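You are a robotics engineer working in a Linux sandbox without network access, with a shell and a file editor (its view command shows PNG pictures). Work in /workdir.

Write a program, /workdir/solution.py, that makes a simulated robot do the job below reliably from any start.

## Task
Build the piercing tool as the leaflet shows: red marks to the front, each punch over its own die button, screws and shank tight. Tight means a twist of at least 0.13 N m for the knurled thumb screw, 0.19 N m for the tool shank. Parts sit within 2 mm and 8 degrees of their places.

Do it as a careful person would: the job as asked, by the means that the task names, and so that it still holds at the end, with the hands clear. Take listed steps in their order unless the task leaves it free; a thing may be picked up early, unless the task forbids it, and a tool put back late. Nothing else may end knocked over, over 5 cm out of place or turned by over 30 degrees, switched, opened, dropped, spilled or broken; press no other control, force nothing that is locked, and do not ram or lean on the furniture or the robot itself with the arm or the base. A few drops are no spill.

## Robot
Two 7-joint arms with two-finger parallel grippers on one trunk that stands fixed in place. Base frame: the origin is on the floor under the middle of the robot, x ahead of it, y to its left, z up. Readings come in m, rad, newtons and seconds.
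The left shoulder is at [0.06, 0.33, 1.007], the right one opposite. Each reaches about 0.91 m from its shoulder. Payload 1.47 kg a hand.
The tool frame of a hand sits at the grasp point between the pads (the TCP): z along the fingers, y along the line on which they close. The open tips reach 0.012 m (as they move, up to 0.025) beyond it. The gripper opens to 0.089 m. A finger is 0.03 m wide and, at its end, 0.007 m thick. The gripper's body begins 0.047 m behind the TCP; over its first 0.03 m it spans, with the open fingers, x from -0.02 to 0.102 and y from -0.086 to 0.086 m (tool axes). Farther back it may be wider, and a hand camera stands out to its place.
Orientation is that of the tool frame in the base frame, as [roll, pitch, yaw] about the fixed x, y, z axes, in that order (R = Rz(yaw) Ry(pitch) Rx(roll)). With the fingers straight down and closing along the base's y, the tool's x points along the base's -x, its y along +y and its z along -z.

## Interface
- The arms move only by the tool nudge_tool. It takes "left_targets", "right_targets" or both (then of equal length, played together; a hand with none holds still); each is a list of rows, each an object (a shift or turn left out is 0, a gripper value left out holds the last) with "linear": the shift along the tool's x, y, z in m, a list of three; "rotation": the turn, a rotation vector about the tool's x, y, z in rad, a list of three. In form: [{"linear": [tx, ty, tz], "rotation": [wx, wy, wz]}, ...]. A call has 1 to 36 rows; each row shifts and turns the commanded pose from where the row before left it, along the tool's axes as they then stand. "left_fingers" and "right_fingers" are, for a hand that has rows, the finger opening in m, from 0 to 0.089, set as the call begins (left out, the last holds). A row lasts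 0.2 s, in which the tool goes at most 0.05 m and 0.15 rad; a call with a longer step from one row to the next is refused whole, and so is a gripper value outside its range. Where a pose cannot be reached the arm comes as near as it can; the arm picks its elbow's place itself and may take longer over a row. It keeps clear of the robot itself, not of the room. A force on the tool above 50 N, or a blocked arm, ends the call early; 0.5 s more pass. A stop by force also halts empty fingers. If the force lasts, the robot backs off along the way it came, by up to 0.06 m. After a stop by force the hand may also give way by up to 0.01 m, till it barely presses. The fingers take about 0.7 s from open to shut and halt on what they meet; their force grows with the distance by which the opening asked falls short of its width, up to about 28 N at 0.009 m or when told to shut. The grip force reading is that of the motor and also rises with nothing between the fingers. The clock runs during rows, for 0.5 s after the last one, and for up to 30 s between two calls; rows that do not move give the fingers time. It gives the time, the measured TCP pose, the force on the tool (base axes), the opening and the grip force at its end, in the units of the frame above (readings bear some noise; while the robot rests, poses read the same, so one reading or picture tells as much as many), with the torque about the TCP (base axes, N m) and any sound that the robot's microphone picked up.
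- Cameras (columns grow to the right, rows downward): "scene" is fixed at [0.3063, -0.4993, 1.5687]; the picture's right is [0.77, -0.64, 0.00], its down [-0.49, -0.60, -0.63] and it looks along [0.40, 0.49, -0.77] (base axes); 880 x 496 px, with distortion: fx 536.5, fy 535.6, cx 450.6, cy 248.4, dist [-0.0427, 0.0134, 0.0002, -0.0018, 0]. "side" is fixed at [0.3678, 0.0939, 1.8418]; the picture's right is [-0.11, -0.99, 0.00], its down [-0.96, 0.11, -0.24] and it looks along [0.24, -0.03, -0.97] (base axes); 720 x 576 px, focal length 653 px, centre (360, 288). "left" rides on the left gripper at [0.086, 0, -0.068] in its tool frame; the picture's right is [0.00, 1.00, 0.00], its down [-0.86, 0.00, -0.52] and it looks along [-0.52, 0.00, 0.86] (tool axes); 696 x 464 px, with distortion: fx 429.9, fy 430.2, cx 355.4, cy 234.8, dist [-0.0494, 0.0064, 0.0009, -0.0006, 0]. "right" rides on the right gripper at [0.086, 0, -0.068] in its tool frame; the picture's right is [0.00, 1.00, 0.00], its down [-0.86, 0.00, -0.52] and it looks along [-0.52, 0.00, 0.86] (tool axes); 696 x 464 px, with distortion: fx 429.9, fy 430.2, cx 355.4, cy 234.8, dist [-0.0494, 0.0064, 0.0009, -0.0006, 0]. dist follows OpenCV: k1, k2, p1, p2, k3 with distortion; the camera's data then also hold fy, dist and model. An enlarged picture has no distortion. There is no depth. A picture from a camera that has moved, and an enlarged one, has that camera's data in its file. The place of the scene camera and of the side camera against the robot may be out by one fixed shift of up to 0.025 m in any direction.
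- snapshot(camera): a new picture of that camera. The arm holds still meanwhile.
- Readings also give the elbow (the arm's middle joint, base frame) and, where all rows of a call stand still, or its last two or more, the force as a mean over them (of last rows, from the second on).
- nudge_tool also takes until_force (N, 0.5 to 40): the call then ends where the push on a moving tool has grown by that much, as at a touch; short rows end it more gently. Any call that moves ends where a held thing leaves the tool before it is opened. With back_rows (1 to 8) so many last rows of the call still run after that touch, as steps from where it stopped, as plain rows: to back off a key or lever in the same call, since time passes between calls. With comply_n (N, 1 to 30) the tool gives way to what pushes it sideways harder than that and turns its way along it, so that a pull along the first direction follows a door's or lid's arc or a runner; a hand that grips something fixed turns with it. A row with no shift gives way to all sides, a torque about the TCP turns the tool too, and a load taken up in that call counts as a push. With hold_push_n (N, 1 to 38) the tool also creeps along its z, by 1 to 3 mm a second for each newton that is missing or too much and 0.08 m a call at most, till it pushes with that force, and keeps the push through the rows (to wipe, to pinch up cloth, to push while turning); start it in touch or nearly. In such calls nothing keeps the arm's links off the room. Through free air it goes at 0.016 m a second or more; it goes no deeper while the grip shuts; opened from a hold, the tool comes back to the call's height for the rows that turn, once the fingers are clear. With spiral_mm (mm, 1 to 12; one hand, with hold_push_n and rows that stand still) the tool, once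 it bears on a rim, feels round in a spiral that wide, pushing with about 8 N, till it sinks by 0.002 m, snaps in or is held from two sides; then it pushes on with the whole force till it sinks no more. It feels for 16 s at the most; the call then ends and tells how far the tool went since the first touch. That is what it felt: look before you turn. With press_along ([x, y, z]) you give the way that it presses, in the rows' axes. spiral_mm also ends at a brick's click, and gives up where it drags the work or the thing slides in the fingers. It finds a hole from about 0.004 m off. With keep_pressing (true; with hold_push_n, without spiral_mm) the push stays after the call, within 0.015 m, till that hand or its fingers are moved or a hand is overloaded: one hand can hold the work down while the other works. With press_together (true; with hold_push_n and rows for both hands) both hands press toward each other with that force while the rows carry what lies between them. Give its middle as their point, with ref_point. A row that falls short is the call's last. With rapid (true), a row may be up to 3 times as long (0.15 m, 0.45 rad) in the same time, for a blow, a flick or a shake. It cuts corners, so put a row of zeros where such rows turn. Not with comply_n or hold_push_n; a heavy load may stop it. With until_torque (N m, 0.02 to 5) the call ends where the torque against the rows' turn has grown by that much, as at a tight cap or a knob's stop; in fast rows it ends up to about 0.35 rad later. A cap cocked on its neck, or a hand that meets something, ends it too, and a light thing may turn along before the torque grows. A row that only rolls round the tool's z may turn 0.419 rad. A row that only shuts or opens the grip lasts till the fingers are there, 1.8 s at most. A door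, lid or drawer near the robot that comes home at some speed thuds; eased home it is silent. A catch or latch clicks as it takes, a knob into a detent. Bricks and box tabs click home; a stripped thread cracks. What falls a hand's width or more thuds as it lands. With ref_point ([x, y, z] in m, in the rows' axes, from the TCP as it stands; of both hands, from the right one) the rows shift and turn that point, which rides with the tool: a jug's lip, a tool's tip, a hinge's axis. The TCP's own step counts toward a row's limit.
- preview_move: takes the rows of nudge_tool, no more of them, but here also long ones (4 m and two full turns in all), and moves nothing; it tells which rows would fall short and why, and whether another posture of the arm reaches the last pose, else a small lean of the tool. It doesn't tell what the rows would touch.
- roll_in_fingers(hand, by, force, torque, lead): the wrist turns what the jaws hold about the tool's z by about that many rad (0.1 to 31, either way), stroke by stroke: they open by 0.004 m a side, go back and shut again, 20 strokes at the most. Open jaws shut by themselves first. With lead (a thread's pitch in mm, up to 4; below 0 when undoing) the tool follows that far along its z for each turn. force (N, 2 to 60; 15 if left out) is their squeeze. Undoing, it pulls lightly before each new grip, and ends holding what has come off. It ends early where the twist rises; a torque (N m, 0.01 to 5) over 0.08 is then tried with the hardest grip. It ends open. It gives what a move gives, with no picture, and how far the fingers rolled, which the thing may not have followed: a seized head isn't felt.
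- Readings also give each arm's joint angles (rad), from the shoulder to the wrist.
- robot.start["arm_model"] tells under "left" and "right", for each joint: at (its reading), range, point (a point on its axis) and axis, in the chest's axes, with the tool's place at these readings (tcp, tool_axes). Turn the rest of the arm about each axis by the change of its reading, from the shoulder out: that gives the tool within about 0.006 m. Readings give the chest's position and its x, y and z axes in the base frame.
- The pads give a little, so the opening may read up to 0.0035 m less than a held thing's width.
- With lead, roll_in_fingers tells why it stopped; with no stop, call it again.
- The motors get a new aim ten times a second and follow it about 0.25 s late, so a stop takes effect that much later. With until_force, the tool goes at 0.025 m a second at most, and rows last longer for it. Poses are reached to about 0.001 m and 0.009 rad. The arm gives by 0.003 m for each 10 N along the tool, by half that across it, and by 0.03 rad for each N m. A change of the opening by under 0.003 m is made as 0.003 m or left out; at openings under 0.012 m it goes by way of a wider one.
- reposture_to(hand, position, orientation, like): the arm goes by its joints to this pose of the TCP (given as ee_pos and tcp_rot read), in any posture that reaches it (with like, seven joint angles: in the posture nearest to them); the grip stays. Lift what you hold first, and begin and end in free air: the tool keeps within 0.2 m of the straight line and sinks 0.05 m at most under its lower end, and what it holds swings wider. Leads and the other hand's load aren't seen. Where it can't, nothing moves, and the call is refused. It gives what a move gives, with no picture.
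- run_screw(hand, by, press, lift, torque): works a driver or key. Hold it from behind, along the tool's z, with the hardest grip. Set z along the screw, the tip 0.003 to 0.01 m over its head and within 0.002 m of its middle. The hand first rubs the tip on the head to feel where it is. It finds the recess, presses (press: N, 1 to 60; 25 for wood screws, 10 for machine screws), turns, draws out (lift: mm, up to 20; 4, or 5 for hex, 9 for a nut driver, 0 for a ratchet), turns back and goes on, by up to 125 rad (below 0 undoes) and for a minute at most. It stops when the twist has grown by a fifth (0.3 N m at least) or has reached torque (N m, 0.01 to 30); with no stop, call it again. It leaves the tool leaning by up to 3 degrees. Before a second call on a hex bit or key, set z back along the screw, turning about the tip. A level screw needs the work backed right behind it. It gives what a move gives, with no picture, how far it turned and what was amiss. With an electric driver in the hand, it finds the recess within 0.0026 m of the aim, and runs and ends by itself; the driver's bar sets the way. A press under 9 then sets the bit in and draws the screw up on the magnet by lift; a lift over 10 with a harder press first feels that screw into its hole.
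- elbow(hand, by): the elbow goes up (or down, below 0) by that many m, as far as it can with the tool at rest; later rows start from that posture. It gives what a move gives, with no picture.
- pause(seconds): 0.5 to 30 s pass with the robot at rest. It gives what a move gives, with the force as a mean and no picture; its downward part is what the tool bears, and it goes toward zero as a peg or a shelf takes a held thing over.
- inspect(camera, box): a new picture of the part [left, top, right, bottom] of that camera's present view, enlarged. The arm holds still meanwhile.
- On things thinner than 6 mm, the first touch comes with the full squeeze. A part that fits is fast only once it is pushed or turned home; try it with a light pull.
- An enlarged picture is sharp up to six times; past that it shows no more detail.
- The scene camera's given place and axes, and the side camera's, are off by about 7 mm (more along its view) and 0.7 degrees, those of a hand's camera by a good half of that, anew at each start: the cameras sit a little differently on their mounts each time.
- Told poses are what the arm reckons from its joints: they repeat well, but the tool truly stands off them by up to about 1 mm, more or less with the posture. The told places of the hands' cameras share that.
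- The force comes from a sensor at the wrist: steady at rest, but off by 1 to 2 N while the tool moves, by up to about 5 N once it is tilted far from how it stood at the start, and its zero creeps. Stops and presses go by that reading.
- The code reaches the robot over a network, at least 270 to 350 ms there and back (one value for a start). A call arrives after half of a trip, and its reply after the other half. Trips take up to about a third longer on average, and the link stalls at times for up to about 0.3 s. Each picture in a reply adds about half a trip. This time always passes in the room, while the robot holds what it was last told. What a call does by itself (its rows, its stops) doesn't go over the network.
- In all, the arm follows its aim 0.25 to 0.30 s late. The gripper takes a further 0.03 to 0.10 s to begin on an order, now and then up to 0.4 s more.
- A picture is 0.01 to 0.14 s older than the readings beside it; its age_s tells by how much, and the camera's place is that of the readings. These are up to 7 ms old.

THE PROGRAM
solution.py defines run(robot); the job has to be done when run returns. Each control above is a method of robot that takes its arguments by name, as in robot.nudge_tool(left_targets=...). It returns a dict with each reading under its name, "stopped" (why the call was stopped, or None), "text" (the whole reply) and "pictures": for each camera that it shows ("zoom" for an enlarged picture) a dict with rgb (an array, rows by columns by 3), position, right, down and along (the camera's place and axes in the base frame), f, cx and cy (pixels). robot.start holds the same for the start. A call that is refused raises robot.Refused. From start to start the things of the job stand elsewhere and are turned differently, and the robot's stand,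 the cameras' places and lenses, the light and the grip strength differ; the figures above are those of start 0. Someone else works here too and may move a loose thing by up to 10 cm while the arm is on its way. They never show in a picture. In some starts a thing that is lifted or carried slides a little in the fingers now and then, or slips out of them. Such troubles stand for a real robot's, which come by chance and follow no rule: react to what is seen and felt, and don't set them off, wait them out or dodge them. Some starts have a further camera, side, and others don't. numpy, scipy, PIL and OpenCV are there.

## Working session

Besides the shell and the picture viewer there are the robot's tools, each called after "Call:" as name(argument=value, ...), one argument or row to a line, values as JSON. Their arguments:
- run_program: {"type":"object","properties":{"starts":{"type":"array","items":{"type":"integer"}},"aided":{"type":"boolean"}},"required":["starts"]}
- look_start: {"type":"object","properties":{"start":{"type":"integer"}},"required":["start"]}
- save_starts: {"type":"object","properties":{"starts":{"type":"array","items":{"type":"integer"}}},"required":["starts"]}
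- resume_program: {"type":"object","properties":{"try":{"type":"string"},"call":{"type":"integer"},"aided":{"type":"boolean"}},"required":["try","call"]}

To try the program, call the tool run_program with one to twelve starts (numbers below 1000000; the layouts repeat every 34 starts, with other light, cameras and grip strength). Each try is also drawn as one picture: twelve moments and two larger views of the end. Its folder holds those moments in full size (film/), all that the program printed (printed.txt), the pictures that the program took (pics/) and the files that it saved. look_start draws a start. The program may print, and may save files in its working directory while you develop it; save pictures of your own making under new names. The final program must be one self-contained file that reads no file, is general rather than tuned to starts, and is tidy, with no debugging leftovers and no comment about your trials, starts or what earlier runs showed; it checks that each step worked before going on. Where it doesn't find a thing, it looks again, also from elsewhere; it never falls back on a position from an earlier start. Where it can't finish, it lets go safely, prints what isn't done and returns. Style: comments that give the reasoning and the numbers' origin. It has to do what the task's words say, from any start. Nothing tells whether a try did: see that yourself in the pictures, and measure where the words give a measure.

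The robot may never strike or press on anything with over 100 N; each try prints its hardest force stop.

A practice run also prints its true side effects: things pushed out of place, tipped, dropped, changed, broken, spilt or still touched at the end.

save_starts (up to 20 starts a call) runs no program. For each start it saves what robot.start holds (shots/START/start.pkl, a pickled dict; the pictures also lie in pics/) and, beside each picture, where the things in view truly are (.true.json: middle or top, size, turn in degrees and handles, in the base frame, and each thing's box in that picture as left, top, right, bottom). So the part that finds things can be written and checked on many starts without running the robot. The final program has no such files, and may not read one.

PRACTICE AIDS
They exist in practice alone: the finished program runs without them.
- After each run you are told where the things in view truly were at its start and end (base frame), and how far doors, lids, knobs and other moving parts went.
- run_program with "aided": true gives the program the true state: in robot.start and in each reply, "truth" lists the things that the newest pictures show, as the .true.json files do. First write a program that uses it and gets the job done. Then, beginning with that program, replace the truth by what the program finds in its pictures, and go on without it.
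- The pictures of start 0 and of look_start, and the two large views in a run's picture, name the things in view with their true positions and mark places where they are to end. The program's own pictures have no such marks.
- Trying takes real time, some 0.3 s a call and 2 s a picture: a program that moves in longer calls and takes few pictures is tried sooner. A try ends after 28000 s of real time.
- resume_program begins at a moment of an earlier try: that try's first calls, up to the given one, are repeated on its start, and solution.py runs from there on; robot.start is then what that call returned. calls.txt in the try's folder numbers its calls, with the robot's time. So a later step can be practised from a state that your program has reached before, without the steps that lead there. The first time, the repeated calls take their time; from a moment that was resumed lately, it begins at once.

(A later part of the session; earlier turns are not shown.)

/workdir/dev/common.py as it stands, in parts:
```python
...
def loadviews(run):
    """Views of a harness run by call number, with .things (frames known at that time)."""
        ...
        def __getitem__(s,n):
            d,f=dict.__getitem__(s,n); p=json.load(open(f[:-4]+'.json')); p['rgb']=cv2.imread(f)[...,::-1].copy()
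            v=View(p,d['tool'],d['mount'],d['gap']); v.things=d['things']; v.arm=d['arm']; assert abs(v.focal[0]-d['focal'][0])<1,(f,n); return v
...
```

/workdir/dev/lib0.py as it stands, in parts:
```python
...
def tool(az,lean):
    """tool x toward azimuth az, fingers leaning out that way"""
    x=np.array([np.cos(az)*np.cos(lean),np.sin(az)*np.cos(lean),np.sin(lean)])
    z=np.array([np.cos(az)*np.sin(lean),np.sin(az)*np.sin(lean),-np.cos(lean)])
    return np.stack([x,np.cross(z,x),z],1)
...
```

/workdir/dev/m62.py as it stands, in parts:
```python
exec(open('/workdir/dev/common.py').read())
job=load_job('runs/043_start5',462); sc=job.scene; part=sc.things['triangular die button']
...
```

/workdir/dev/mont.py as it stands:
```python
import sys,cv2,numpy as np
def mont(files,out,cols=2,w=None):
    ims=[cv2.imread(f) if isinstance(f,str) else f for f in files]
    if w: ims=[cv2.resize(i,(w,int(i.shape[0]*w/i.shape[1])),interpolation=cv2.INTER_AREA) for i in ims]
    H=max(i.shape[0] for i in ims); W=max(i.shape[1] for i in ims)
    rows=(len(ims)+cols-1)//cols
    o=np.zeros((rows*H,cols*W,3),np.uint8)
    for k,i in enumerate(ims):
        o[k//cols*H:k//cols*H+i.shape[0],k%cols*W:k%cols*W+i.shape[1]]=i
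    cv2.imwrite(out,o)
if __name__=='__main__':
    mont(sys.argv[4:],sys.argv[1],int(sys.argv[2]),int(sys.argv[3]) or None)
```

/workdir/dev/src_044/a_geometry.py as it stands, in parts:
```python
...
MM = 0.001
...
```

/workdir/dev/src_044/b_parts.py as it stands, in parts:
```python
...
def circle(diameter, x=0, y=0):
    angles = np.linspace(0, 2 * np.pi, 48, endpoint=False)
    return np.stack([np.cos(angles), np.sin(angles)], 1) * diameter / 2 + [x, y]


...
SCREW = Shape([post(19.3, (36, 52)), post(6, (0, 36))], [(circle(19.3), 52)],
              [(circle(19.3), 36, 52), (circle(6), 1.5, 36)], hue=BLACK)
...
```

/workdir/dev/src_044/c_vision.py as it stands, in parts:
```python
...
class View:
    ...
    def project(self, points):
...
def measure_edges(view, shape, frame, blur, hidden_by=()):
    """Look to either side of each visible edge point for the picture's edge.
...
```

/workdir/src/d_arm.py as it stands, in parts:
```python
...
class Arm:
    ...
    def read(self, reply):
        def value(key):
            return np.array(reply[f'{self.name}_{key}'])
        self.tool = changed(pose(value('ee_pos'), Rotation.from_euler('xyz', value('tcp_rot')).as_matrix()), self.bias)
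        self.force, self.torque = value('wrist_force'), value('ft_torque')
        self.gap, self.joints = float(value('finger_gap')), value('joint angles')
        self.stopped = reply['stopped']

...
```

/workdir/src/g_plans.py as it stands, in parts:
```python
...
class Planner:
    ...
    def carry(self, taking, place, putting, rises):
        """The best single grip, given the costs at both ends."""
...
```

```bash
cd /workdir; cat > dev/brief.sh <<'E'
#!/bin/bash
# usage: brief.sh [RUN] [from] [to]
cd /workdir; R=${1:-$(ls -d runs/* | tail -1)}
awk -v a=${2:-0} -v b=${3:-99999} '$1>=a&&$1<=b' $R/log.txt | grep -v "^[0-9]* \(suspect\|sure\|wide\|guide\|seen\|down\|shut\|held\|miss\|placed\|pressed\|stroke [0-9]\)" | cut -c1-170
E
chmod +x dev/brief.sh; dev/brief.sh | head -130; cat /tmp/plates.txt
```

```text
501 found 0.72 [708.5 -11.3 776.7] yaw 76.52 tilt 37.30
501   truth [([712.0, -13.0, 784.0], 77.0, 38)] mid [712.2 -11.6 782. ] [ 0.6  -0.06  0.8 ]
501 triangular die button FETCH  22.8 l az-85 l84 at [-1 -1 23] w16 d0.0 spare 152 267 tw -45 36 to [558  -7 743] y137
513 set down [-0.22 -0.53  0.  ] [-0.41 -0.07  0.29] [-2.   0.7  5.9] None
531 found 0.62 [555.4  -5.6 739.2] yaw 45.29 tilt 0.40
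531   truth [([555.0, -5.0, 746.0], 45.0, 0)] mid [555.2  -5.4 745.7] [-0.   -0.01  1.  ]
531 triangular die button  5.1 r az50 l40 at [ 5  6 16] w17 d8.3 spare 188 50 tw -84 82 to [711 -13 767] y-0
550 went to [0.18 0.16 8.41] [ 0.21 -0.22 -0.1 ] [0.  0.9 0.2] None
561 RESULT triangular die button True 0
561 stripper plate  1.9 l az0 l20 at [-2  0  6] w56 d0.9 spare 46 42 tw 63 72 to [711  30 780] y0
584 went to [0.31 0.35 1.15] [ 0.   -0.05  0.04] [ 0.4 -0.2 -5. ] None
587 RESULT stripper plate True 0
587 left thumb screw  0.3 r az120 l25 at [-1  2 43] w20 d0.0 spare 205 54 tw 1 0 to [730  61 761] y-0
599 DROP at 4 18 [ 676.7 -269.   917.3] yaw 4.57 tilt 154.87
600 TROUBLE left thumb screw it slipped out of the fingers
612 found 0.81 [ 684.3 -280.6  744.3] yaw -116.28 tilt 0.00
612   truth [([683.0, -281.0, 771.0], -117.0, 0)] mid [ 684.3 -280.6  770.3] [ 0. -0.  1.]
612 left thumb screw  0.4 r az140 l25 at [-2  2 43] w20 d0.0 spare 197 48 tw -25 -24 to [730  61 761] y-0
629 went to [-1.4   1.41 30.02] [0.32 0.47 0.43] [-0.5  0.5  1.1] stopped in row 9 (ri
638 went to [-1.09  0.8  29.36] [-0.07 -0.03 -0.19] [0.6 0.9 0.6] stopped in row 9 (ri
642 went to [ 0.52  1.07 28.22] [0.31 0.17 0.37] [-0.2  0.7  0.5] stopped in row 10 (r
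648 went to [-0.91  2.95 26.23] [ 0.51  0.16 -0.1 ] [0.2 0.5 0.1] stopped in row 10 (r
656 went to [-4.21  4.89 22.99] [ 0.61  0.52 -0.15] [0.4 1.2 0.4] stopped in row 11 (r
658 TROUBLE left thumb screw it has not gone right down
681 found 0.59 [897.7  52.9 738.7] yaw 140.69 tilt 73.94
681   truth [([683.0, -281.0, 771.0], -117.0, 0)] mid [876.3  65.7 745.9] [-0.83  0.49  0.28]
681 left thumb screw  4.4 l az180 l-35 at [-4  0 40] w20 d1.2 spare 24 62 tw 22 104 to [730  61 761] y130
699 went to [ 1.77 -1.02 18.27] [-0.32 -0.06  0.36] [ 3.1  0.1 -1.1] stopped in row 11 (l
701 TROUBLE left thumb screw it has not gone right down
715 found 0.74 [728.1  58.1 779.6] yaw 47.60 tilt 16.43
715   truth [([730.0, 61.0, 822.0], 148.0, 5)] mid [733.   63.6 804.5] [0.19 0.21 0.96]
715 left thumb screw  0.6 l az-90 l25 at [ 0 -3 43] w20 d0.0 spare 67 64 tw 28 -60 to [730  61 761] y-150
736 went to [ 0.03 -1.05 28.89] [-0.62  0.08  0.09] [ 0.9 -0.1 -0.4] stopped in row 9 (le
740 went to [ 1.96  1.01 -2.04] [ 0.27 -0.61 -0.18] [ 1.7 -0.9 -2. ] stopped in row 15 (l
743 RESULT left thumb screw True 3
743 right thumb screw  0.1 r az100 l15 at [ 0  0 41] w20 d0.0 spare 188 76 tw 19 20 to [692  -1 761] y-0
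754 DROP at 16 19 [685.6  -2.  915.6] yaw 10.31 tilt 165.06
755 TROUBLE right thumb screw it slipped out of the fingers
767 found 0.74 [ 683.1 -113.6  791.2] yaw -178.91 tilt 179.22
767   truth [([730.0, 61.0, 822.0], 148.0, 5)] mid [ 683.3 -113.4  765.2] [ 0.01  0.01 -1.  ]
767 TROUBLE right thumb screw no hand can get at it
778 found 0.73 [ 682.9 -113.8  791.2] yaw -178.63 tilt 179.18
778   truth [([730.0, 61.0, 822.0], 148.0, 5)] mid [ 683.2 -113.6  765.2] [ 0.01  0.01 -1.  ]
778 TROUBLE right thumb screw harness: enough
778 RESULT right thumb screw False 10
778 left die spring  1.6 r az130 l25 at [ 0  0 38] w26 d0.1 spare 102 48 tw -6 -8 to [711 108 761] y0
788 DROP at 14 18 [702.9 100.4 953.5] yaw 39.92 tilt 154.93
789 TROUBLE left die spring it slipped out of the fingers
814 found 0.63 [618.8  71.  753.4] yaw -129.25 tilt 91.54
814   truth [([603.0, 50.0, 752.0], -37.0, 90)] mid [602.2  48.5 752.7] [-0.59 -0.8  -0.03]
814 left die spring FETCH  11.3 l az75 l-0 at [-7 -8 28] w56 d0.0 spare 106 84 tw 8 1 to [597  -7 753] y-39
825 set down [ 0.01 -1.34 -0.18] [-0.03  0.13  0.11] [ 0.6 -1.4  4.6] None
839 found 0.66 [597.7  -8.4 750.5] yaw -124.88 tilt 91.61
839   truth [([582.0, -30.0, 752.0], -36.0, 90)] mid [581.5 -31.2 749.7] [-0.58 -0.81 -0.03]
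839 left die spring  2.4 l az180 l60 at [ 0  0 35] w26 d0.0 spare 74 209 tw 78 61 to [711 108 761] y-130
855 went to [-0.3  -0.28  1.26] [0.04 0.3  0.03] [0.6 0.9 4.2] None
858 RESULT left die spring True 1
858 right die spring  0.7 r az140 l20 at [ 0  0 29] w26 d0.4 spare 110 94 tw -22 -31 to [711 -48 761] y0
869 TROUBLE right die spring it has moved in the fingers
870 right die spring  0.6 r az140 l34 at [ 0  0 29] w26 d0.7 spare 76 138 tw -29 -38 to [711 -48 761] y0
872 DROP at 4 7 [701.8 -58.4 943.5] yaw 50.17 tilt 146.03
873 TROUBLE right die spring it slipped out of the fingers
890 found 0.68 [869.  -18.5 751.9] yaw -10.76 tilt 88.04
890   truth [([711.0, 108.0, 790.0], 73.0, 179)] mid [842.4 -10.  752.9] [-0.95  0.3   0.03]
890 right die spring FETCH  12.6 l az11 l-47 at [ 4  2 17] w26 d0.0 spare 14 183 tw -14 56 to [577 -57 752] y19
902 set down [ 2.42  0.77 -1.34] [-0.34 -0.34 -0.2 ] [ 0.8 -0.2  0.5] stopped in row 20 (l
918 found 0.7 [578.1 -58.2 748.9] yaw 108.10 tilt 86.19
918   truth [([711.0, 108.0, 790.0], 73.0, 179)] mid [569.1 -31.7 750.8] [-0.32  0.94  0.07]
918 right die spring  1.8 r az0 l45 at [ 0  0 35] w26 d0.0 spare 68 163 tw -66 -47 to [711 -48 761] y140
937 went to [ 0.77  0.17 -0.84] [ 0.13  0.07 -0.38] [ 0.3  0.7 -0.2] None
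940 RESULT right die spring True 2
940 punch holder PUSH 19.2 l az98 l79 at [43 41 29] w0 d0.0 spare 19 119 tw 5 8 to [822 418 757] y-45
948 pushed [ 7.1 -2.8  4.1] None
970 found 0.51 [817.4 414.2 752.5] yaw -97.77 tilt 30.65
970   truth [([899.0, 406.0, 769.0], -98.0, 25)] mid [826.  413.4 767.1] [ 0.51 -0.05  0.86]
970 punch holder  2.5 l az100 l50 at [-1  4 25] w10 d0.0 spare 34 151 tw 5 -58 to [711  30 817] y0
995 went to [-0.52 -0.48 -0.65] [-0.06 -0.03 -0.07] [ 0.7  2.2 -0.9] None
998 RESULT punch holder True 0
998 round punch  1.5 r az160 l35 at [-6  2 49] w16 d5.3 spare 202 63 tw -42 -50 to [712  72 786] y-0
1012 DROP at 1 5 [709.2  63.6 912.5] yaw 70.15 tilt 145.12
1013 TROUBLE round punch it slipped out of the fingers
1031 found 0.68 [633.8 130.7 743.4] yaw -75.03 tilt 85.27
1031   truth [([639.0, 106.0, 747.0], -162.0, 86)] mid [639.7 105.4 745.5] [ 0.23 -0.97  0.08]
1031 round punch FETCH  20.4 r az-169 l-74 at [-2 -1 13] w6 d0.0 spare 57 190 tw -74 -18 to [600 -52 743] y-45
1043 set down [ 0.6   0.55 -0.54] [-0.06  0.23 -0.14] [-2.2 -0.3  8.4] None
1059 found 0.66 [599.3 -50.3 743.4] yaw -128.70 tilt 85.30
1059   truth [([582.0, -71.0, 747.0], 142.0, 86)] mid [582.  -69.6 745.6] [-0.67 -0.74  0.08]
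1059 round punch  6.5 l az0 l55 at [-3  0 40] w16 d17.7 spare 63 161 tw 81 -72 to [712  72 786] y110
1080 went to [-0.13  0.06 17.39] [0.15 0.05 0.23] [ 1.1 -1.4 -0.7] None
1083 RESULT round punch True 1
1083 square punch  3.7 l az30 l50 at [ 5  3 51] w16 d13.3 spare 40 152 tw 69 61 to [712  49 786] y-0
1095 DROP at 2 17 [ 654.7 -199.4  909.8] yaw -86.17 tilt 129.93
1096 TROUBLE square punch it slipped out of the fingers
1112 found 0.66 [ 657.7 -217.   767.8] yaw 76.53 tilt 85.73
1112   truth [([654.0, -192.0, 770.0], 7.0, 85)] mid [ 654.2 -191.3  769.7] [-0.13  0.99  0.07]
1112 square punch  8.6 r az0 l55 at [-3  0 40] w16 d17.7 spare 88 54 tw -72 -84 to [712  49 786] y180
1129 went to [ 0.65 -0.79 43.17] [-0.01 -0.41 -0.14] [-0.2  0.8  1.9] stopped in row 9 (ri
1138 went to [ 0.74 -1.05 43.  ] [-0.07 -0.52 -0.21] [0.7 0.2 2.1] stopped in row 9 (ri
1141 went to [ 0.37 -0.31 42.71] [-0.18 -0.3   6.3 ] [0.3 0.6 2.3] stopped in row 9 (ri
1149 went to [ 1.69 -0.37 42.37] [-0.25 -0.45 -5.72] [0.1 0.  1.3] stopped in row 9 (ri
1154 went to [ 0.52 -0.41 41.94] [-0.11 -0.13 11.9 ] [0.6 0.5 1.3] stopped in row 9 (ri
1160 went to [ 1.95 -0.51 41.82] [ -0.35  -0.55 -11.54] [0.6 0.4 2.2] stopped in row 9 (ri
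1175 went to [-2.79  7.64 41.31] [-0.05  0.21 16.22] [0.6 0.6 1.2] stopped in row 10 (r
1180 went to [ 1.37 -0.55 40.76] [ -0.22  -0.15 -17.99] [ 0.2 -0.1  1.7] stopped in row 10 (r
1184 went to [ 2.62 -0.43 40.11] [-0.06 -0.3   0.08] [0.4 1.  0.7] stopped in row 10 (r
1190 went to [ 2.23  0.62 40.45] [-0.03 -0.41  0.12] [0.  0.6 1.8] stopped in row 10 (r
1195 went to [ 0.63  0.88 39.95] [-0.13 -0.41  0.27] [0.5 1.  1.3] stopped in row 10 (r
1202 went to [-1.18 -0.39 40.11] [-0.19 -0.29  0.  ] [0.3 0.7 1.2] stopped in row 9 (ri
1206 went to [-0.31 -1.58 39.57] [-0.   -0.47  0.06] [0.7 0.9 0.9] stopped in row 10 (r
1212 went to [ 1.58 -1.28 39.43] [-0.   -0.35  0.06] [0.4 0.8 1.6] stopped in row 10 (r
1213 TROUBLE square punch it does not go in
1214 square punch  9.6 r az-0 l56 at [-2  0 41] w16 d0.0 spare 53 255 tw -80 77 to [ 656 -211  745] y64
1227 went to [ 0.86  0.47 13.3 ] [-0.07 -0.19 -0.03] [-0.1  0.8  1.8] stopped in row 9 (ri
1231 TROUBLE square punch it has moved in the fingers
1232 TROUBLE square punch no hand can get at it
1232 RESULT square punch False 8
1233 oblong punch  3.2 r az180 l45 at [-7  0 51] w16 d5.8 spare 222 55 tw -80 -79 to [712   9 786] y-0
1244 DROP at 14 17 [711.4  -2.1 950.3] yaw 89.38 tilt 134.81
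1245 TROUBLE oblong punch it slipped out of the fingers
1258 found 0.8 [706.1 -19.3 832.6] yaw 98.45 tilt 83.66
1258   truth [([701.0, 5.0, 836.0], -17.0, 84)] mid [700.9   6.  835.5] [-0.2   0.97  0.11]
1258 oblong punch FETCH  17.8 r az-11 l82 at [ 1  0 13] w6 d0.0 spare 46 182 tw -68 -64 to [576 -55 742] y-172
1270 set down [-1.02 -1.44  0.41] [-0.29  0.18 -0.12] [0.3 0.7 1.6] stopped in row 20 (r
1290 found 0.58 [573.5 -54.4 744.3] yaw 95.68 tilt 86.44
1290   truth [([573.0, -30.0, 747.0], 7.0, 87)] mid [571.6 -28.5 745.9] [-0.07  1.    0.06]
1290 oblong punch  8.6 r az0 l55 at [-4  0 40] w16 d19.5 spare 44 63 tw -55 -86 to [712   9 786] y180
1308 went to [ 0.69 -1.13 43.44] [-0.19 -0.32 -0.09] [0.3 0.8 1.9] stopped in row 9 (ri
1318 went to [-0.03 -1.02 42.7 ] [-0.31 -0.27  0.39] [0.2 0.  1.3] stopped in row 9 (ri
1327 went to [ 1.09 -0.55 42.6 ] [-0.05 -0.5   6.18] [0.7 0.5 1.5] stopped in row 9 (ri
1332 went to [ 0.85 -0.59 42.  ] [-0.1  -0.49 -5.51] [0.3 0.2 1.8] stopped in row 9 (ri
100 13 backing plate [563. 265. 743.] 0s 0 C2>base
101 5 backing plate [640. 124. 743.] 2s 0 P18>0 C2>base
104 11 backing plate [489.  15. 743.] 0s 0 C2>base
106 9 backing plate [625.  34. 743.] 1s 0 P18>0 C3>base
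108 0 backing plate [507.  24. 743.] 0s 0 C2>base
110 10 backing plate [629. 137. 743.] 2s 0 P18>0 C2>base
117 2 backing plate [626. 118. 743.] 1s 0 P31>0 C9>base
118 6 backing plate [620. -52. 743.] 0s 0 C4>base
119 7 backing plate [631.  -2. 743.] 2s 0 P21>0 C3>base
120 5 backing plate [612.  47. 743.] 0s 0 C2>base
122 14 backing plate [608. 103. 743.] 0s 0 C7>base
125 7 backing plate [628. -12. 743.] 9s 0 P36>0 P29>0 P19>0 C2>base
133 8 backing plate [618. 100. 743.] 2s 0 P25>0 C8>base
134 13 backing plate [486. 145. 743.] 0s 0 C2>base
137 8 backing plate [615. 140. 743.] 2s 0 P17>0 C2>base
146 14 backing plate [582.  17. 743.] 0s 0 C2>base
147 0 backing plate [639. 115. 743.] 2s 0 P18>0 C3>base
158 7 backing plate [488.  52. 743.] 0s 0 C2>base
159 14 backing plate [612. 109. 743.] 0s 0 C3>base
ok 19 of 0
```

```bash
cd /workdir && dev/brief.sh runs/045_start5 1333; awk '$1>=612&&$1<=660' runs/045_start5/log.txt | grep -v "suspect\|sure\|wide" | cut -c1-140; ls runs/045_start5/n06[1-5]*
```

```text
1336 went to [-0.3  -0.77 42.08] [-0.28 -0.01 11.84] [0.4 0.3 1.2] stopped in row 9 (ri
1341 went to [ 0.86 -1.21 41.75] [ -0.3   -0.58 -12.11] [0.4 0.3 1.8] stopped in row 9 (ri
1356 went to [-1.31  7.46 41.48] [-0.27 -0.02 17.35] [0.4 0.8 1.1] stopped in row 12 (r
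1360 went to [ 1.4  -0.45 40.7 ] [ -0.28  -0.46 -17.73] [0.2 0.7 0.5] stopped in row 9 (ri
1367 went to [ 5.97 -0.05 38.42] [-0.43 -0.79  0.14] [ 0.2 -0.3  0.4] stopped in row 10 (r
1370 went to [ 5.61  1.57 26.55] [-0.08 -0.61  0.33] [-0.4  4.4  7.6] None
1372 TROUBLE oblong punch it has not gone right down
1384 found 0.81 [706.2 -17.7 832.6] yaw 108.47 tilt 83.42
1384   truth [([698.0, 5.0, 836.0], -10.0, 84)] mid [698.1   6.9 835.5] [-0.31  0.94  0.11]
1384 oblong punch  15.5 r az-50 l60 at [-2  2 42] w16 d18.4 spare 130 177 tw -36 -38 to [712   9 786] y180
1402 went to [ 0.96 -1.96 42.38] [-0.67 -0.2  -0.4 ] [ 0.2 -0.1  1.3] stopped in row 9 (ri
1411 went to [ 0.43 -0.32 19.25] [ 0.05  0.09 -0.18] [0.1 0.2 0.7] None
1414 RESULT oblong punch True 2
1414 triangular punch  1.9 r az160 l20 at [-5  2 48] w16 d2.3 spare 232 55 tw -48 -49 to [712 -14 786] y-0
1426 DROP at 9 18 [ 666.9 -144.3  922.9] yaw 58.34 tilt 159.99
1427 TROUBLE triangular punch it slipped out of the fingers
1441 found 0.8 [ 649.1 -197.6  766. ] yaw -107.03 tilt 82.36
1441   truth [([675.0, -200.0, 770.0], -105.0, 83)] mid [ 674.8 -199.   769.4] [ 0.99 -0.06  0.13]
1441 triangular punch  20.6 r az150 l90 at [-5  3 52] w16 d0.0 spare 103 211 tw 16 -1 to [ 555 -378  742] y-17
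1453 set down [-0.99  0.87  1.43] [ 0.19  0.24 -0.15] [0.1 0.8 1.5] stopped in row 20 (r
1464 found 0.8 [ 556.3 -379.   742.1] yaw 87.76 tilt 83.63
1464   truth [([582.0, -382.0, 746.0], -103.0, 83)] mid [ 582.1 -380.1  745. ] [ 0.99 -0.04  0.11]
1464 triangular punch  24.4 r az-90 l60 at [ 0  1 39] w16 d0.0 spare 71 210 tw -4 73 to [ 562 -354  742] y88
1478 set down [1.61 0.03 0.19] [0.04 0.31 0.08] [-2.5  1.2  9.6] None
1490 found 0.8 [ 562.1 -354.   742. ] yaw 167.65 tilt 83.52
1490   truth [([561.0, -381.0, 746.0], 168.0, 83)] mid [ 561.6 -379.9  744.9] [-0.02 -0.99  0.11]
1490 triangular punch  12.2 r az150 l50 at [ 3 -2 38] w16 d0.0 spare 180 318 tw 70 -65 to [ 612 -300  745] y-26
1508 went to [ 0.11  0.09 -0.37] [-0.04  0.01 -0.19] [-0.5  0.6  4.2] None
1510 triangular punch  3.1 r az180 l35 at [-9  0 54] w16 d0.0 spare 227 50 tw -77 -75 to [712 -14 786] y-0
1528 went to [-0.89  0.02 -0.29] [-0.23  0.52  0.02] [-1.3 -0.5  3.7] None
1531 RESULT triangular punch True 1
1531 backing plate  0.9 r az180 l35 at [-7  0  5] w36 d0.0 spare 139 38 tw -46 -73 to [711  30 837] y0
1549 went to [-0.36  0.39 -0.79] [-0.06  0.45 -0.19] [-0.9 -1.2  1.2] None
1552 RESULT backing plate True 0
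1552 tool shank  0.2 r az120 l15 at [ 0  0 16] w25 d0.0 spare 122 40 tw -3 -1 to [711  30 851] y0
1563 DROP at 6 19 [ 717.9 -224.7  890.5] yaw 10.92 tilt 165.45
1564 TROUBLE tool shank it slipped out of the fingers
1582 found 0.59 [ 728.2 -286.   763.1] yaw -0.51 tilt 0.16
1582   truth [([730.0, -322.0, 785.0], -117.0, 0)] mid [ 728.3 -286.   784.1] [0. 0. 1.]
1582 tool shank  0.4 r az0 l15 at [ 0  0 16] w25 d0.0 spare 122 40 tw 5 -1 to [711  30 851] y120
1599 went to [-0.08  0.02 -0.31] [ 0.05  0.28 -0.14] [-3.1 -2.2  3.4] None
1602 RESULT tool shank True 1
1603 END
612 found 0.81 [ 684.3 -280.6  744.3] yaw -116.28 tilt 0.00
612   truth [([683.0, -281.0, 771.0], -117.0, 0)] mid [ 684.3 -280.6  770.3] [ 0. -0.  1.]
612 left thumb screw  0.4 r az140 l25 at [-2  2 43] w20 d0.0 spare 197 48 tw -25 -24 to [730  61 761] y-0
614 seen [-0.39  1.22 -0.07] [-0.   -0.   -0.01] 0.71
617 seen [-0.05  0.05 -0.1 ] [-0.  0. -0.] 0.69
618 down [-0.27 -0.35  0.1 ] [ 0.22  0.21 -0.31] [0.1 1.3 0.3] None
619 shut [-0.1  1.6  0.5] 0.02
622 held [ 0.74 -0.56 -0.02] [-0.33 -0.4  -0.  ] 0.51
622 guide [-0.93  0.34 -0.43] [0.   0.   0.25] 0.81
626 held [-0.2   0.11 -0.15] [0.17 0.19 0.01] 0.57
626 guide [-0.8   0.42 -0.54] [0.   0.   0.35] 0.72
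626 miss [ 0.03  0.65 33.52] [-0.04  0.13 -0.15]
629 went to [-1.4   1.41 30.02] [0.32 0.47 0.43] [-0.5  0.5  1.1] stopped in row 9 (ri
634 held [-1.1   0.95  0.17] [0.66 0.72 0.02] 0.54
634 guide [-0.75  0.26 -0.64] [0.   0.   0.42] 0.76
634 miss [-1.39  0.86 34.72] [ 0.6   0.82 -0.18]
638 went to [-1.09  0.8  29.36] [-0.07 -0.03 -0.19] [0.6 0.9 0.6] stopped in row 9 (ri
642 went to [ 0.52  1.07 28.22] [0.31 0.17 0.37] [-0.2  0.7  0.5] stopped in row 10 (r
648 went to [-0.91  2.95 26.23] [ 0.51  0.16 -0.1 ] [0.2 0.5 0.1] stopped in row 10 (r
656 went to [-4.21  4.89 22.99] [ 0.61  0.52 -0.15] [0.4 1.2 0.4] stopped in row 11 (r
658 TROUBLE left thumb screw it has not gone right down
runs/045_start5/n0612_sure.jpg
runs/045_start5/n0614_seen.jpg
runs/045_start5/n0617_seen.jpg
runs/045_start5/n0622_guide.jpg
runs/045_start5/n0622_held.jpg
runs/045_start5/n0626_guide.jpg
runs/045_start5/n0626_held.jpg
runs/045_start5/n0634_guide.jpg
runs/045_start5/n0634_held.jpg
```

```bash
cd /workdir && awk '$1>=1112&&$1<=1141' runs/045_start5/log.txt | grep -v "suspect\|sure\|wide" | cut -c1-140; R=runs/045_start5; python3 dev/mont.py v/m.png 3 520 $R/n062[0-9]_held.jpg $R/n063[0-9]_held.jpg $R/n111[5-9]_seen.jpg $R/n112*_held.jpg $R/n113*_held.jpg
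```

```text
1112 found 0.66 [ 657.7 -217.   767.8] yaw 76.53 tilt 85.73
1112   truth [([654.0, -192.0, 770.0], 7.0, 85)] mid [ 654.2 -191.3  769.7] [-0.13  0.99  0.07]
1112 square punch  8.6 r az0 l55 at [-3  0 40] w16 d17.7 spare 88 54 tw -72 -84 to [712  49 786] y180
1114 seen [ 0.02  0.4  -0.34] [ 0.07 -0.05  0.  ] 0.75
1117 seen [ 0.04 -0.08  0.11] [ 0.03 -0.05  0.01] 0.77
1118 down [ 0.03 -0.54 -0.73] [-0.14  0.17  0.2 ] [0.2 0.8 1.5] None
1119 shut [-0.2  0.7  1.7] 0.0159
1122 held [-0.05 -0.39 -0.07] [-0.5  -0.16  0.21] 0.75
1122 guide [-0.35 -0.59  0.  ] [-0.   -0.    0.17] 0.31
1127 held [-0.17 -0.01  0.  ] [-0.14  0.19  0.07] 0.75
1127 guide [-0.35 -0.68 -0.03] [ 0.   -0.    0.05] 0.38
1127 miss [-0.36 -0.29 46.66] [-0.22  0.3   0.22]
1129 went to [ 0.65 -0.79 43.17] [-0.01 -0.41 -0.14] [-0.2  0.8  1.9] stopped in row 9 (ri
1133 held [-0.14 -0.05 -0.05] [ 0.04  0.37 -0.02] 0.58
1133 guide [-0.31 -0.81 -0.01] [0.   0.   0.02] 0.41
1133 miss [-0.56 -0.95 46.45] [-0.07  0.59 -0.25]
1138 went to [ 0.74 -1.05 43.  ] [-0.07 -0.52 -0.21] [0.7 0.2 2.1] stopped in row 9 (ri
1141 went to [ 0.37 -0.31 42.71] [-0.18 -0.3   6.3 ] [0.3 0.6 2.3] stopped in row 9 (ri
```

View /workdir/v/m.png

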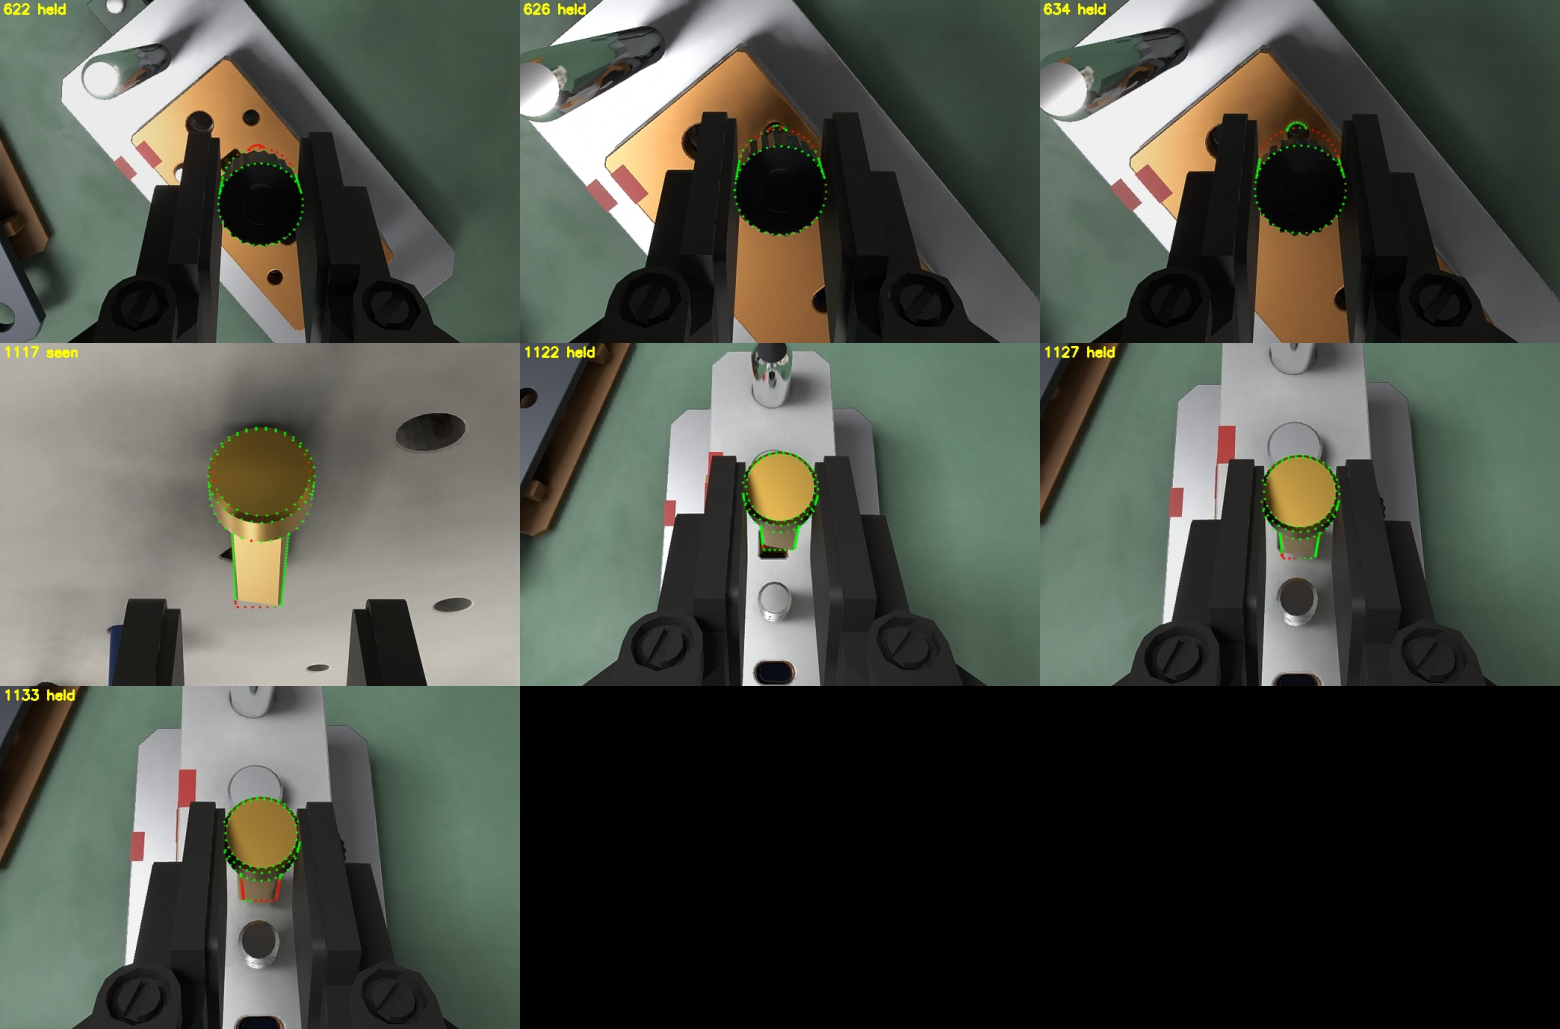

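```bash
cd /workdir && grep -ln spiral dev/*.py dev/*/*.py 2>/dev/null | head; grep -l spiral runs/*/trace.txt runs/*/printed.txt 2>/dev/null | head; python3 - <<'E'
import re,glob
for f in sorted(glob.glob('runs/03[3-6]*/log.txt')+glob.glob('runs/04[15]*/log.txt')):
    cur=None; out={}
    for l in open(f):
        m=re.match(r'\d+ ([a-z ]+?)  ?[\d.]+ ([lr]) az',l)
        if m: cur=m[1].split()[-1]+'/'+m[2]
        m=re.match(r'(\d+) guide \[(.*?)\] \[(.*?)\] ([\d.]+)',l)
        if m and cur and cur.split('/')[0] in('punch','screw'): out.setdefault(cur,[]).append('%s,%s(%s)'%(*['%.1f'%float(v) for v in m[2].split()[:2]],m[4][1:]))
    for k,v in out.items(): print(f[5:-8],k,*v[:10])
E
```

```text
runs/022_start2/trace.txt
035_start4 screw/l -0.6,-0.4(.8) -0.6,-0.2(.8)
035_start4 screw/r -0.3,-1.2(.87) -0.3,-0.9(.85)
035_start4 punch/l 0.0,-0.6(.79) 0.2,-0.5(.79) 0.5,-0.1(.78) 0.5,0.0(.73) 0.7,-0.0(.71) 0.8,0.1(.65)
035_start4 punch/r -0.1,-0.3(.58) -0.2,-0.5(.6)
036_start0 screw/r 0.2,0.3(.73) 0.1,0.6(.55) 0.2,0.1(.79) -0.0,0.1(.8)
036_start0 punch/l -0.3,-1.0(.72) -0.2,-0.9(.77) 0.2,-1.2(.76) 0.6,-1.1(.68)
036_start0 punch/r -0.2,-0.1(.62) -0.0,0.3(.61) -0.1,0.4(.58)
041_start3 screw/r -0.1,-0.0(.83) 0.0,-0.1(.77) 0.0,-0.6(.89) -0.1,-0.5(.85)
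041_start3 punch/l -0.5,-0.1(.79) -0.8,0.3(.76) -0.5,0.3(.71) -0.3,0.1(.68)
041_start3 punch/r -0.6,-0.5(.72) -0.6,-0.6(.7) -0.8,-0.7(.82) -1.1,-0.6(.77)
045_start5 screw/r -0.9,0.3(.81) -0.8,0.4(.72) -0.8,0.3(.76)
045_start5 screw/l -0.3,1.6(.8) -0.9,1.9(.85) 0.2,1.4(.49) 0.9,1.9(.54) 1.2,1.9(.57)
045_start5 punch/r -0.6,-0.7(.32) -0.3,-0.6(.31) -0.3,-0.7(.38) -0.3,-0.8(.41) 1.2,0.0(.93) 1.2,0.0(.0) -0.8,-0.4(.5) -1.9,-0.4(.59) -2.5,-0.3(.72) -2.4,-0.7(.78)
045_start5 punch/l -0.7,-0.2(.61) -1.1,-0.2(.63)
```

```bash
cd /workdir && grep -n spiral runs/022_start2/trace.txt | cut -c1-420 | head -5; awk '$1>=1290&&$1<=1530' runs/045_start5/log.txt | grep " guide\| held\| miss\|went\| az" | cut -c1-110; R=runs/045_start5; python3 dev/mont.py v/m.png 3 520 $R/n1122_guide.jpg $R/n130[0-9]_guide.jpg $R/n131[0-9]_guide.jpg $R/n139*_guide.jpg $R/n140*_guide.jpg $R/n152*_guide.jpg
```

```text
23:63 129.1 nudge l 2 {'hold_push_n': 8, 'spiral_mm': 3, 'press_along': [-0.6388480523811821, 0.006610530064433129, 0.7693045345382007]} [718.6  -9.1 805.7] [ 0.18  0.86  0.34  1.62 -0.04  0.03 -0.35] F [-0.6 -2.4  1.2] T [ 0.09 -0.17  0.16] gap 0.0082 the left tool went since the first touch: [-0.0057, 0.0018, -0.0079] | stopped in row 2 (left hand): it sank and bears again, or is held from two sides; the commanded 
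31:74 150.5 nudge l 2 {'hold_push_n': 8, 'spiral_mm': 3, 'press_along': [-0.644217687237691, -0.0027478071186998188, 0.7648372513196247]} [718.2  -8.1 804.9] [ 0.14  0.87  0.37  1.64 -0.05  0.01 -0.37] F [-0.6 -1.8  0.1] T [ 0.05 -0.22  0.17] gap 0.0082 the left tool went since the first touch: [-0.0037, 0.0038, -0.0082] | stopped in row 2 (left hand): it sank and bears again, or is held from two sides; the commanded
71:124 250.8 nudge l 2 {'hold_push_n': 8, 'spiral_mm': 3, 'press_along': [-0.2619092681495244, -0.0005719655016471203, 0.9650923313926214]} [712.9  35.9 821. ] [ 0.05  1.07  0.59  0.99 -0.3   1.09 -1.11] F [-1.3 -0.1  3.2] T [0.23 0.1  0.04] gap 0.0562 the left tool went since the first touch: [0.0023, -0.0003, -0.0002]
83:139 291.0 nudge l 2 {'hold_push_n': 8, 'spiral_mm': 3, 'press_along': [-0.25514725906347346, 0.003473737209091027, 0.9668959661422729]} [710.4  35.2 794.9] [ 0.07  1.06  0.55  1.07 -0.31  0.99 -1.11] F [ 7.3 -7.  -4.3] T [ 0.19 -0.23  0.53] gap 0.0562 the left tool went since the first touch: [-0.0017, -0.0005, -0.002]
1290 oblong punch  8.6 r az0 l55 at [-4  0 40] w16 d19.5 spare 44 63 tw -55 -86 to [712   9 786] y180
1300 held [-0.18 -0.01 -0.37] [-0.16  0.28  0.08] 0.65
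1300 guide [-0.82 -0.4  -0.05] [ 0.   -0.    0.11] 0.5
1305 held [-0.13  0.   -0.3 ] [-0.06  0.26  0.03] 0.71
1305 guide [-1.86 -0.42 -0.03] [ 0.   -0.    0.21] 0.59
1305 miss [-2.04 -0.1  47.03] [-0.18  0.44 -0.17]
1308 went to [ 0.69 -1.13 43.44] [-0.19 -0.32 -0.09] [0.3 0.8 1.9] stopped in row 9 (ri
1315 held [-0.28 -0.1  -0.14] [ 0.    0.5  -0.02] 0.7
1315 guide [-2.51 -0.33 -0.18] [ 0.   -0.    0.22] 0.72
1315 miss [-0.8   0.11 46.36] [ 0.13  0.5  -0.1 ]
1318 went to [-0.03 -1.02 42.7 ] [-0.31 -0.27  0.39] [0.2 0.  1.3] stopped in row 9 (ri
1327 went to [ 1.09 -0.55 42.6 ] [-0.05 -0.5   6.18] [0.7 0.5 1.5] stopped in row 9 (ri
1332 went to [ 0.85 -0.59 42.  ] [-0.1  -0.49 -5.51] [0.3 0.2 1.8] stopped in row 9 (ri
1336 went to [-0.3  -0.77 42.08] [-0.28 -0.01 11.84] [0.4 0.3 1.2] stopped in row 9 (ri
1341 went to [ 0.86 -1.21 41.75] [ -0.3   -0.58 -12.11] [0.4 0.3 1.8] stopped in row 9 (ri
1356 went to [-1.31  7.46 41.48] [-0.27 -0.02 17.35] [0.4 0.8 1.1] stopped in row 12 (r
1360 went to [ 1.4  -0.45 40.7 ] [ -0.28  -0.46 -17.73] [0.2 0.7 0.5] stopped in row 9 (ri
1367 went to [ 5.97 -0.05 38.42] [-0.43 -0.79  0.14] [ 0.2 -0.3  0.4] stopped in row 10 (r
1370 went to [ 5.61  1.57 26.55] [-0.08 -0.61  0.33] [-0.4  4.4  7.6] None
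1384 oblong punch  15.5 r az-50 l60 at [-2  2 42] w16 d18.4 spare 130 177 tw -36 -38 to [712   9 786] y180
1395 held [ 0.3  -0.5   0.09] [-0.4  -0.05  0.08] 0.58
1395 guide [-2.41 -0.7  -0.26] [ 0.   -0.    0.41] 0.78
1401 held [-0.1  -0.17 -0.07] [-0.16  0.13  0.06] 0.59
1401 guide [-2.27 -0.73 -0.47] [ 0.   -0.    0.34] 0.75
1401 miss [ 0.14 -0.03 47.23] [-0.29  0.13 -0.16]
1402 went to [ 0.96 -1.96 42.38] [-0.67 -0.2  -0.4 ] [ 0.2 -0.1  1.3] stopped in row 9 (ri
1406 held [-0.03  0.07 -0.13] [ 0.38  0.27 -0.01] 0.69
1406 guide [-2.33 -0.84 -0.51] [ 0.  -0.   0.3] 0.75
1406 miss [-0.48 -0.24 47.05] [0.65 0.43 0.2 ]
1411 went to [ 0.43 -0.32 19.25] [ 0.05  0.09 -0.18] [0.1 0.2 0.7] None
1414 triangular punch  1.9 r az160 l20 at [-5  2 48] w16 d2.3 spare 232 55 tw -48 -49 to [712 -14 786] y-0
1441 triangular punch  20.6 r az150 l90 at [-5  3 52] w16 d0.0 spare 103 211 tw 16 -1 to [ 555 -378  742] y-17
1451 held [-0.12 -0.07 -0.31] [-0.11 -0.22  0.01] 0.48
1464 triangular punch  24.4 r az-90 l60 at [ 0  1 39] w16 d0.0 spare 71 210 tw -4 73 to [ 562 -354  742] y88
1476 held [ 0.12 -0.42 -0.2 ] [-0.12  0.12  0.07] 0.59
1490 triangular punch  12.2 r az150 l50 at [ 3 -2 38] w16 d0.0 spare 180 318 tw 70 -65 to [ 612 -300  745] y-2
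1501 held [ 0.77 -0.53 -0.25] [-0.09 -0.13  0.01] 0.84
1501 guide [ 0.81  0.17 -0.39] [-0.    0.   -0.04] 0.99
1507 held [ 0.23 -0.16 -0.03] [-0.17 -0.25 -0.01] 0.8
1507 guide [ 0.81  0.17 -0.39] [-0.    0.   -0.04] 0.0
1507 miss [ 0.34 -0.21 20.65] [-0.06 -0.06 -0.2 ]
1508 went to [ 0.11  0.09 -0.37] [-0.04  0.01 -0.19] [-0.5  0.6  4.2] None
1510 triangular punch  3.1 r az180 l35 at [-9  0 54] w16 d0.0 spare 227 50 tw -77 -75 to [712 -14 786] y-0
1520 held [ 0.27 -0.19 -0.13] [-0.05  0.03 -0.02] 0.7
1520 guide [-2.97 -1.39 -0.54] [ 0.   -0.    0.29] 0.8
1527 held [-0.35 -0.25  0.09] [-0.25  0.35 -0.1 ] 0.78
1527 guide [-2.82 -1.31 -0.52] [ 0.   -0.    0.26] 0.68
1527 miss [-0.38  0.04 47.  ] [-0.25  0.53  0.01]
1528 went to [-0.89  0.02 -0.29] [-0.23  0.52  0.02] [-1.3 -0.5  3.7] None
```

View /workdir/v/m.png

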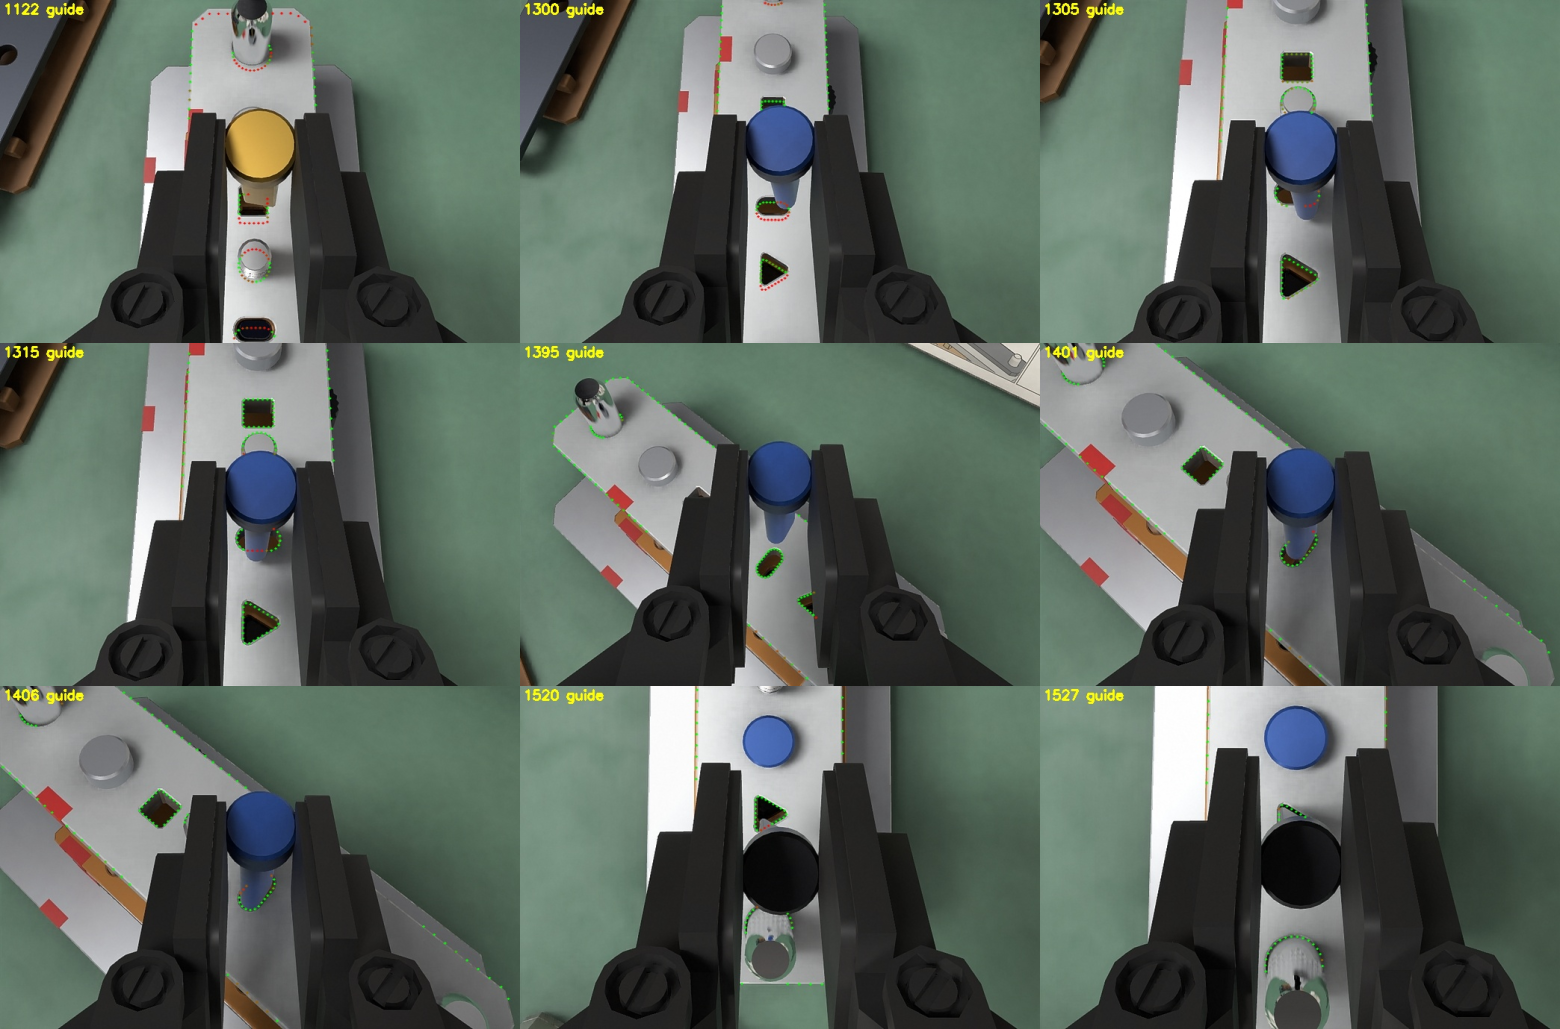

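```bash
cd /workdir && grep -n "thumb screw" runs/041_start3/log.txt | head -4 | cut -c1-120; cat > dev/m63.py <<'E'
exec(open('/workdir/dev/common.py').read())
out=[]
for run,ns in (('runs/041_start3',range(304,330)),('runs/045_start5',(622,626,634,681,689,695))):
    V=loadviews(run)
    for n in ns:
        if n not in V: continue
        d=dict.__getitem__(V,n)[0]; v=V[n]
        f=v.tool@d['in_hand'] if d['held'] else v.things['left thumb screw']
        c=v.project(carry(f,SCREW.hull)); m=(c.min(0)+c.max(0))/2; h=np.ptp(c,axis=0).max()*0.6
        im=(255*(v.rgb/255)**0.5)[...,::-1].astype(np.uint8); s=400/(2*h)
        im=cv2.warpAffine(im,np.float32([[s,0,200-s*m[0]],[0,s,200-s*m[1]]]),(400,400),flags=cv2.INTER_CUBIC)
        pts=measure_edges(v,SCREW,f,0.4*MM,v.fingers)[0]
        for p in (v.project(pts)-m)*s+200: cv2.circle(im,(int(p[0]),int(p[1])),1,(0,255,0),-1)
        cv2.putText(im,str(n),(4,18),0,0.6,(0,255,255),2); out.append(im)
out=(out+[0*out[0]]*3)[:len(out)+(-len(out))%4]
cv2.imwrite('v/m.png',np.vstack([np.hstack(out[i:i+4]) for i in range(0,len(out),4)]))
E
python3 dev/m63.py
```

```text
157:304 left thumb screw  0.3 r az120 l25 at [-1  2 43] w20 d0.0 spare 211 53 tw -21 0 to [731  61 761] y0
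212:468 right thumb screw  0.1 r az100 l15 at [ 0  0 41] w20 d0.0 spare 188 75 tw -1 19 to [693  -1 761] y0
```

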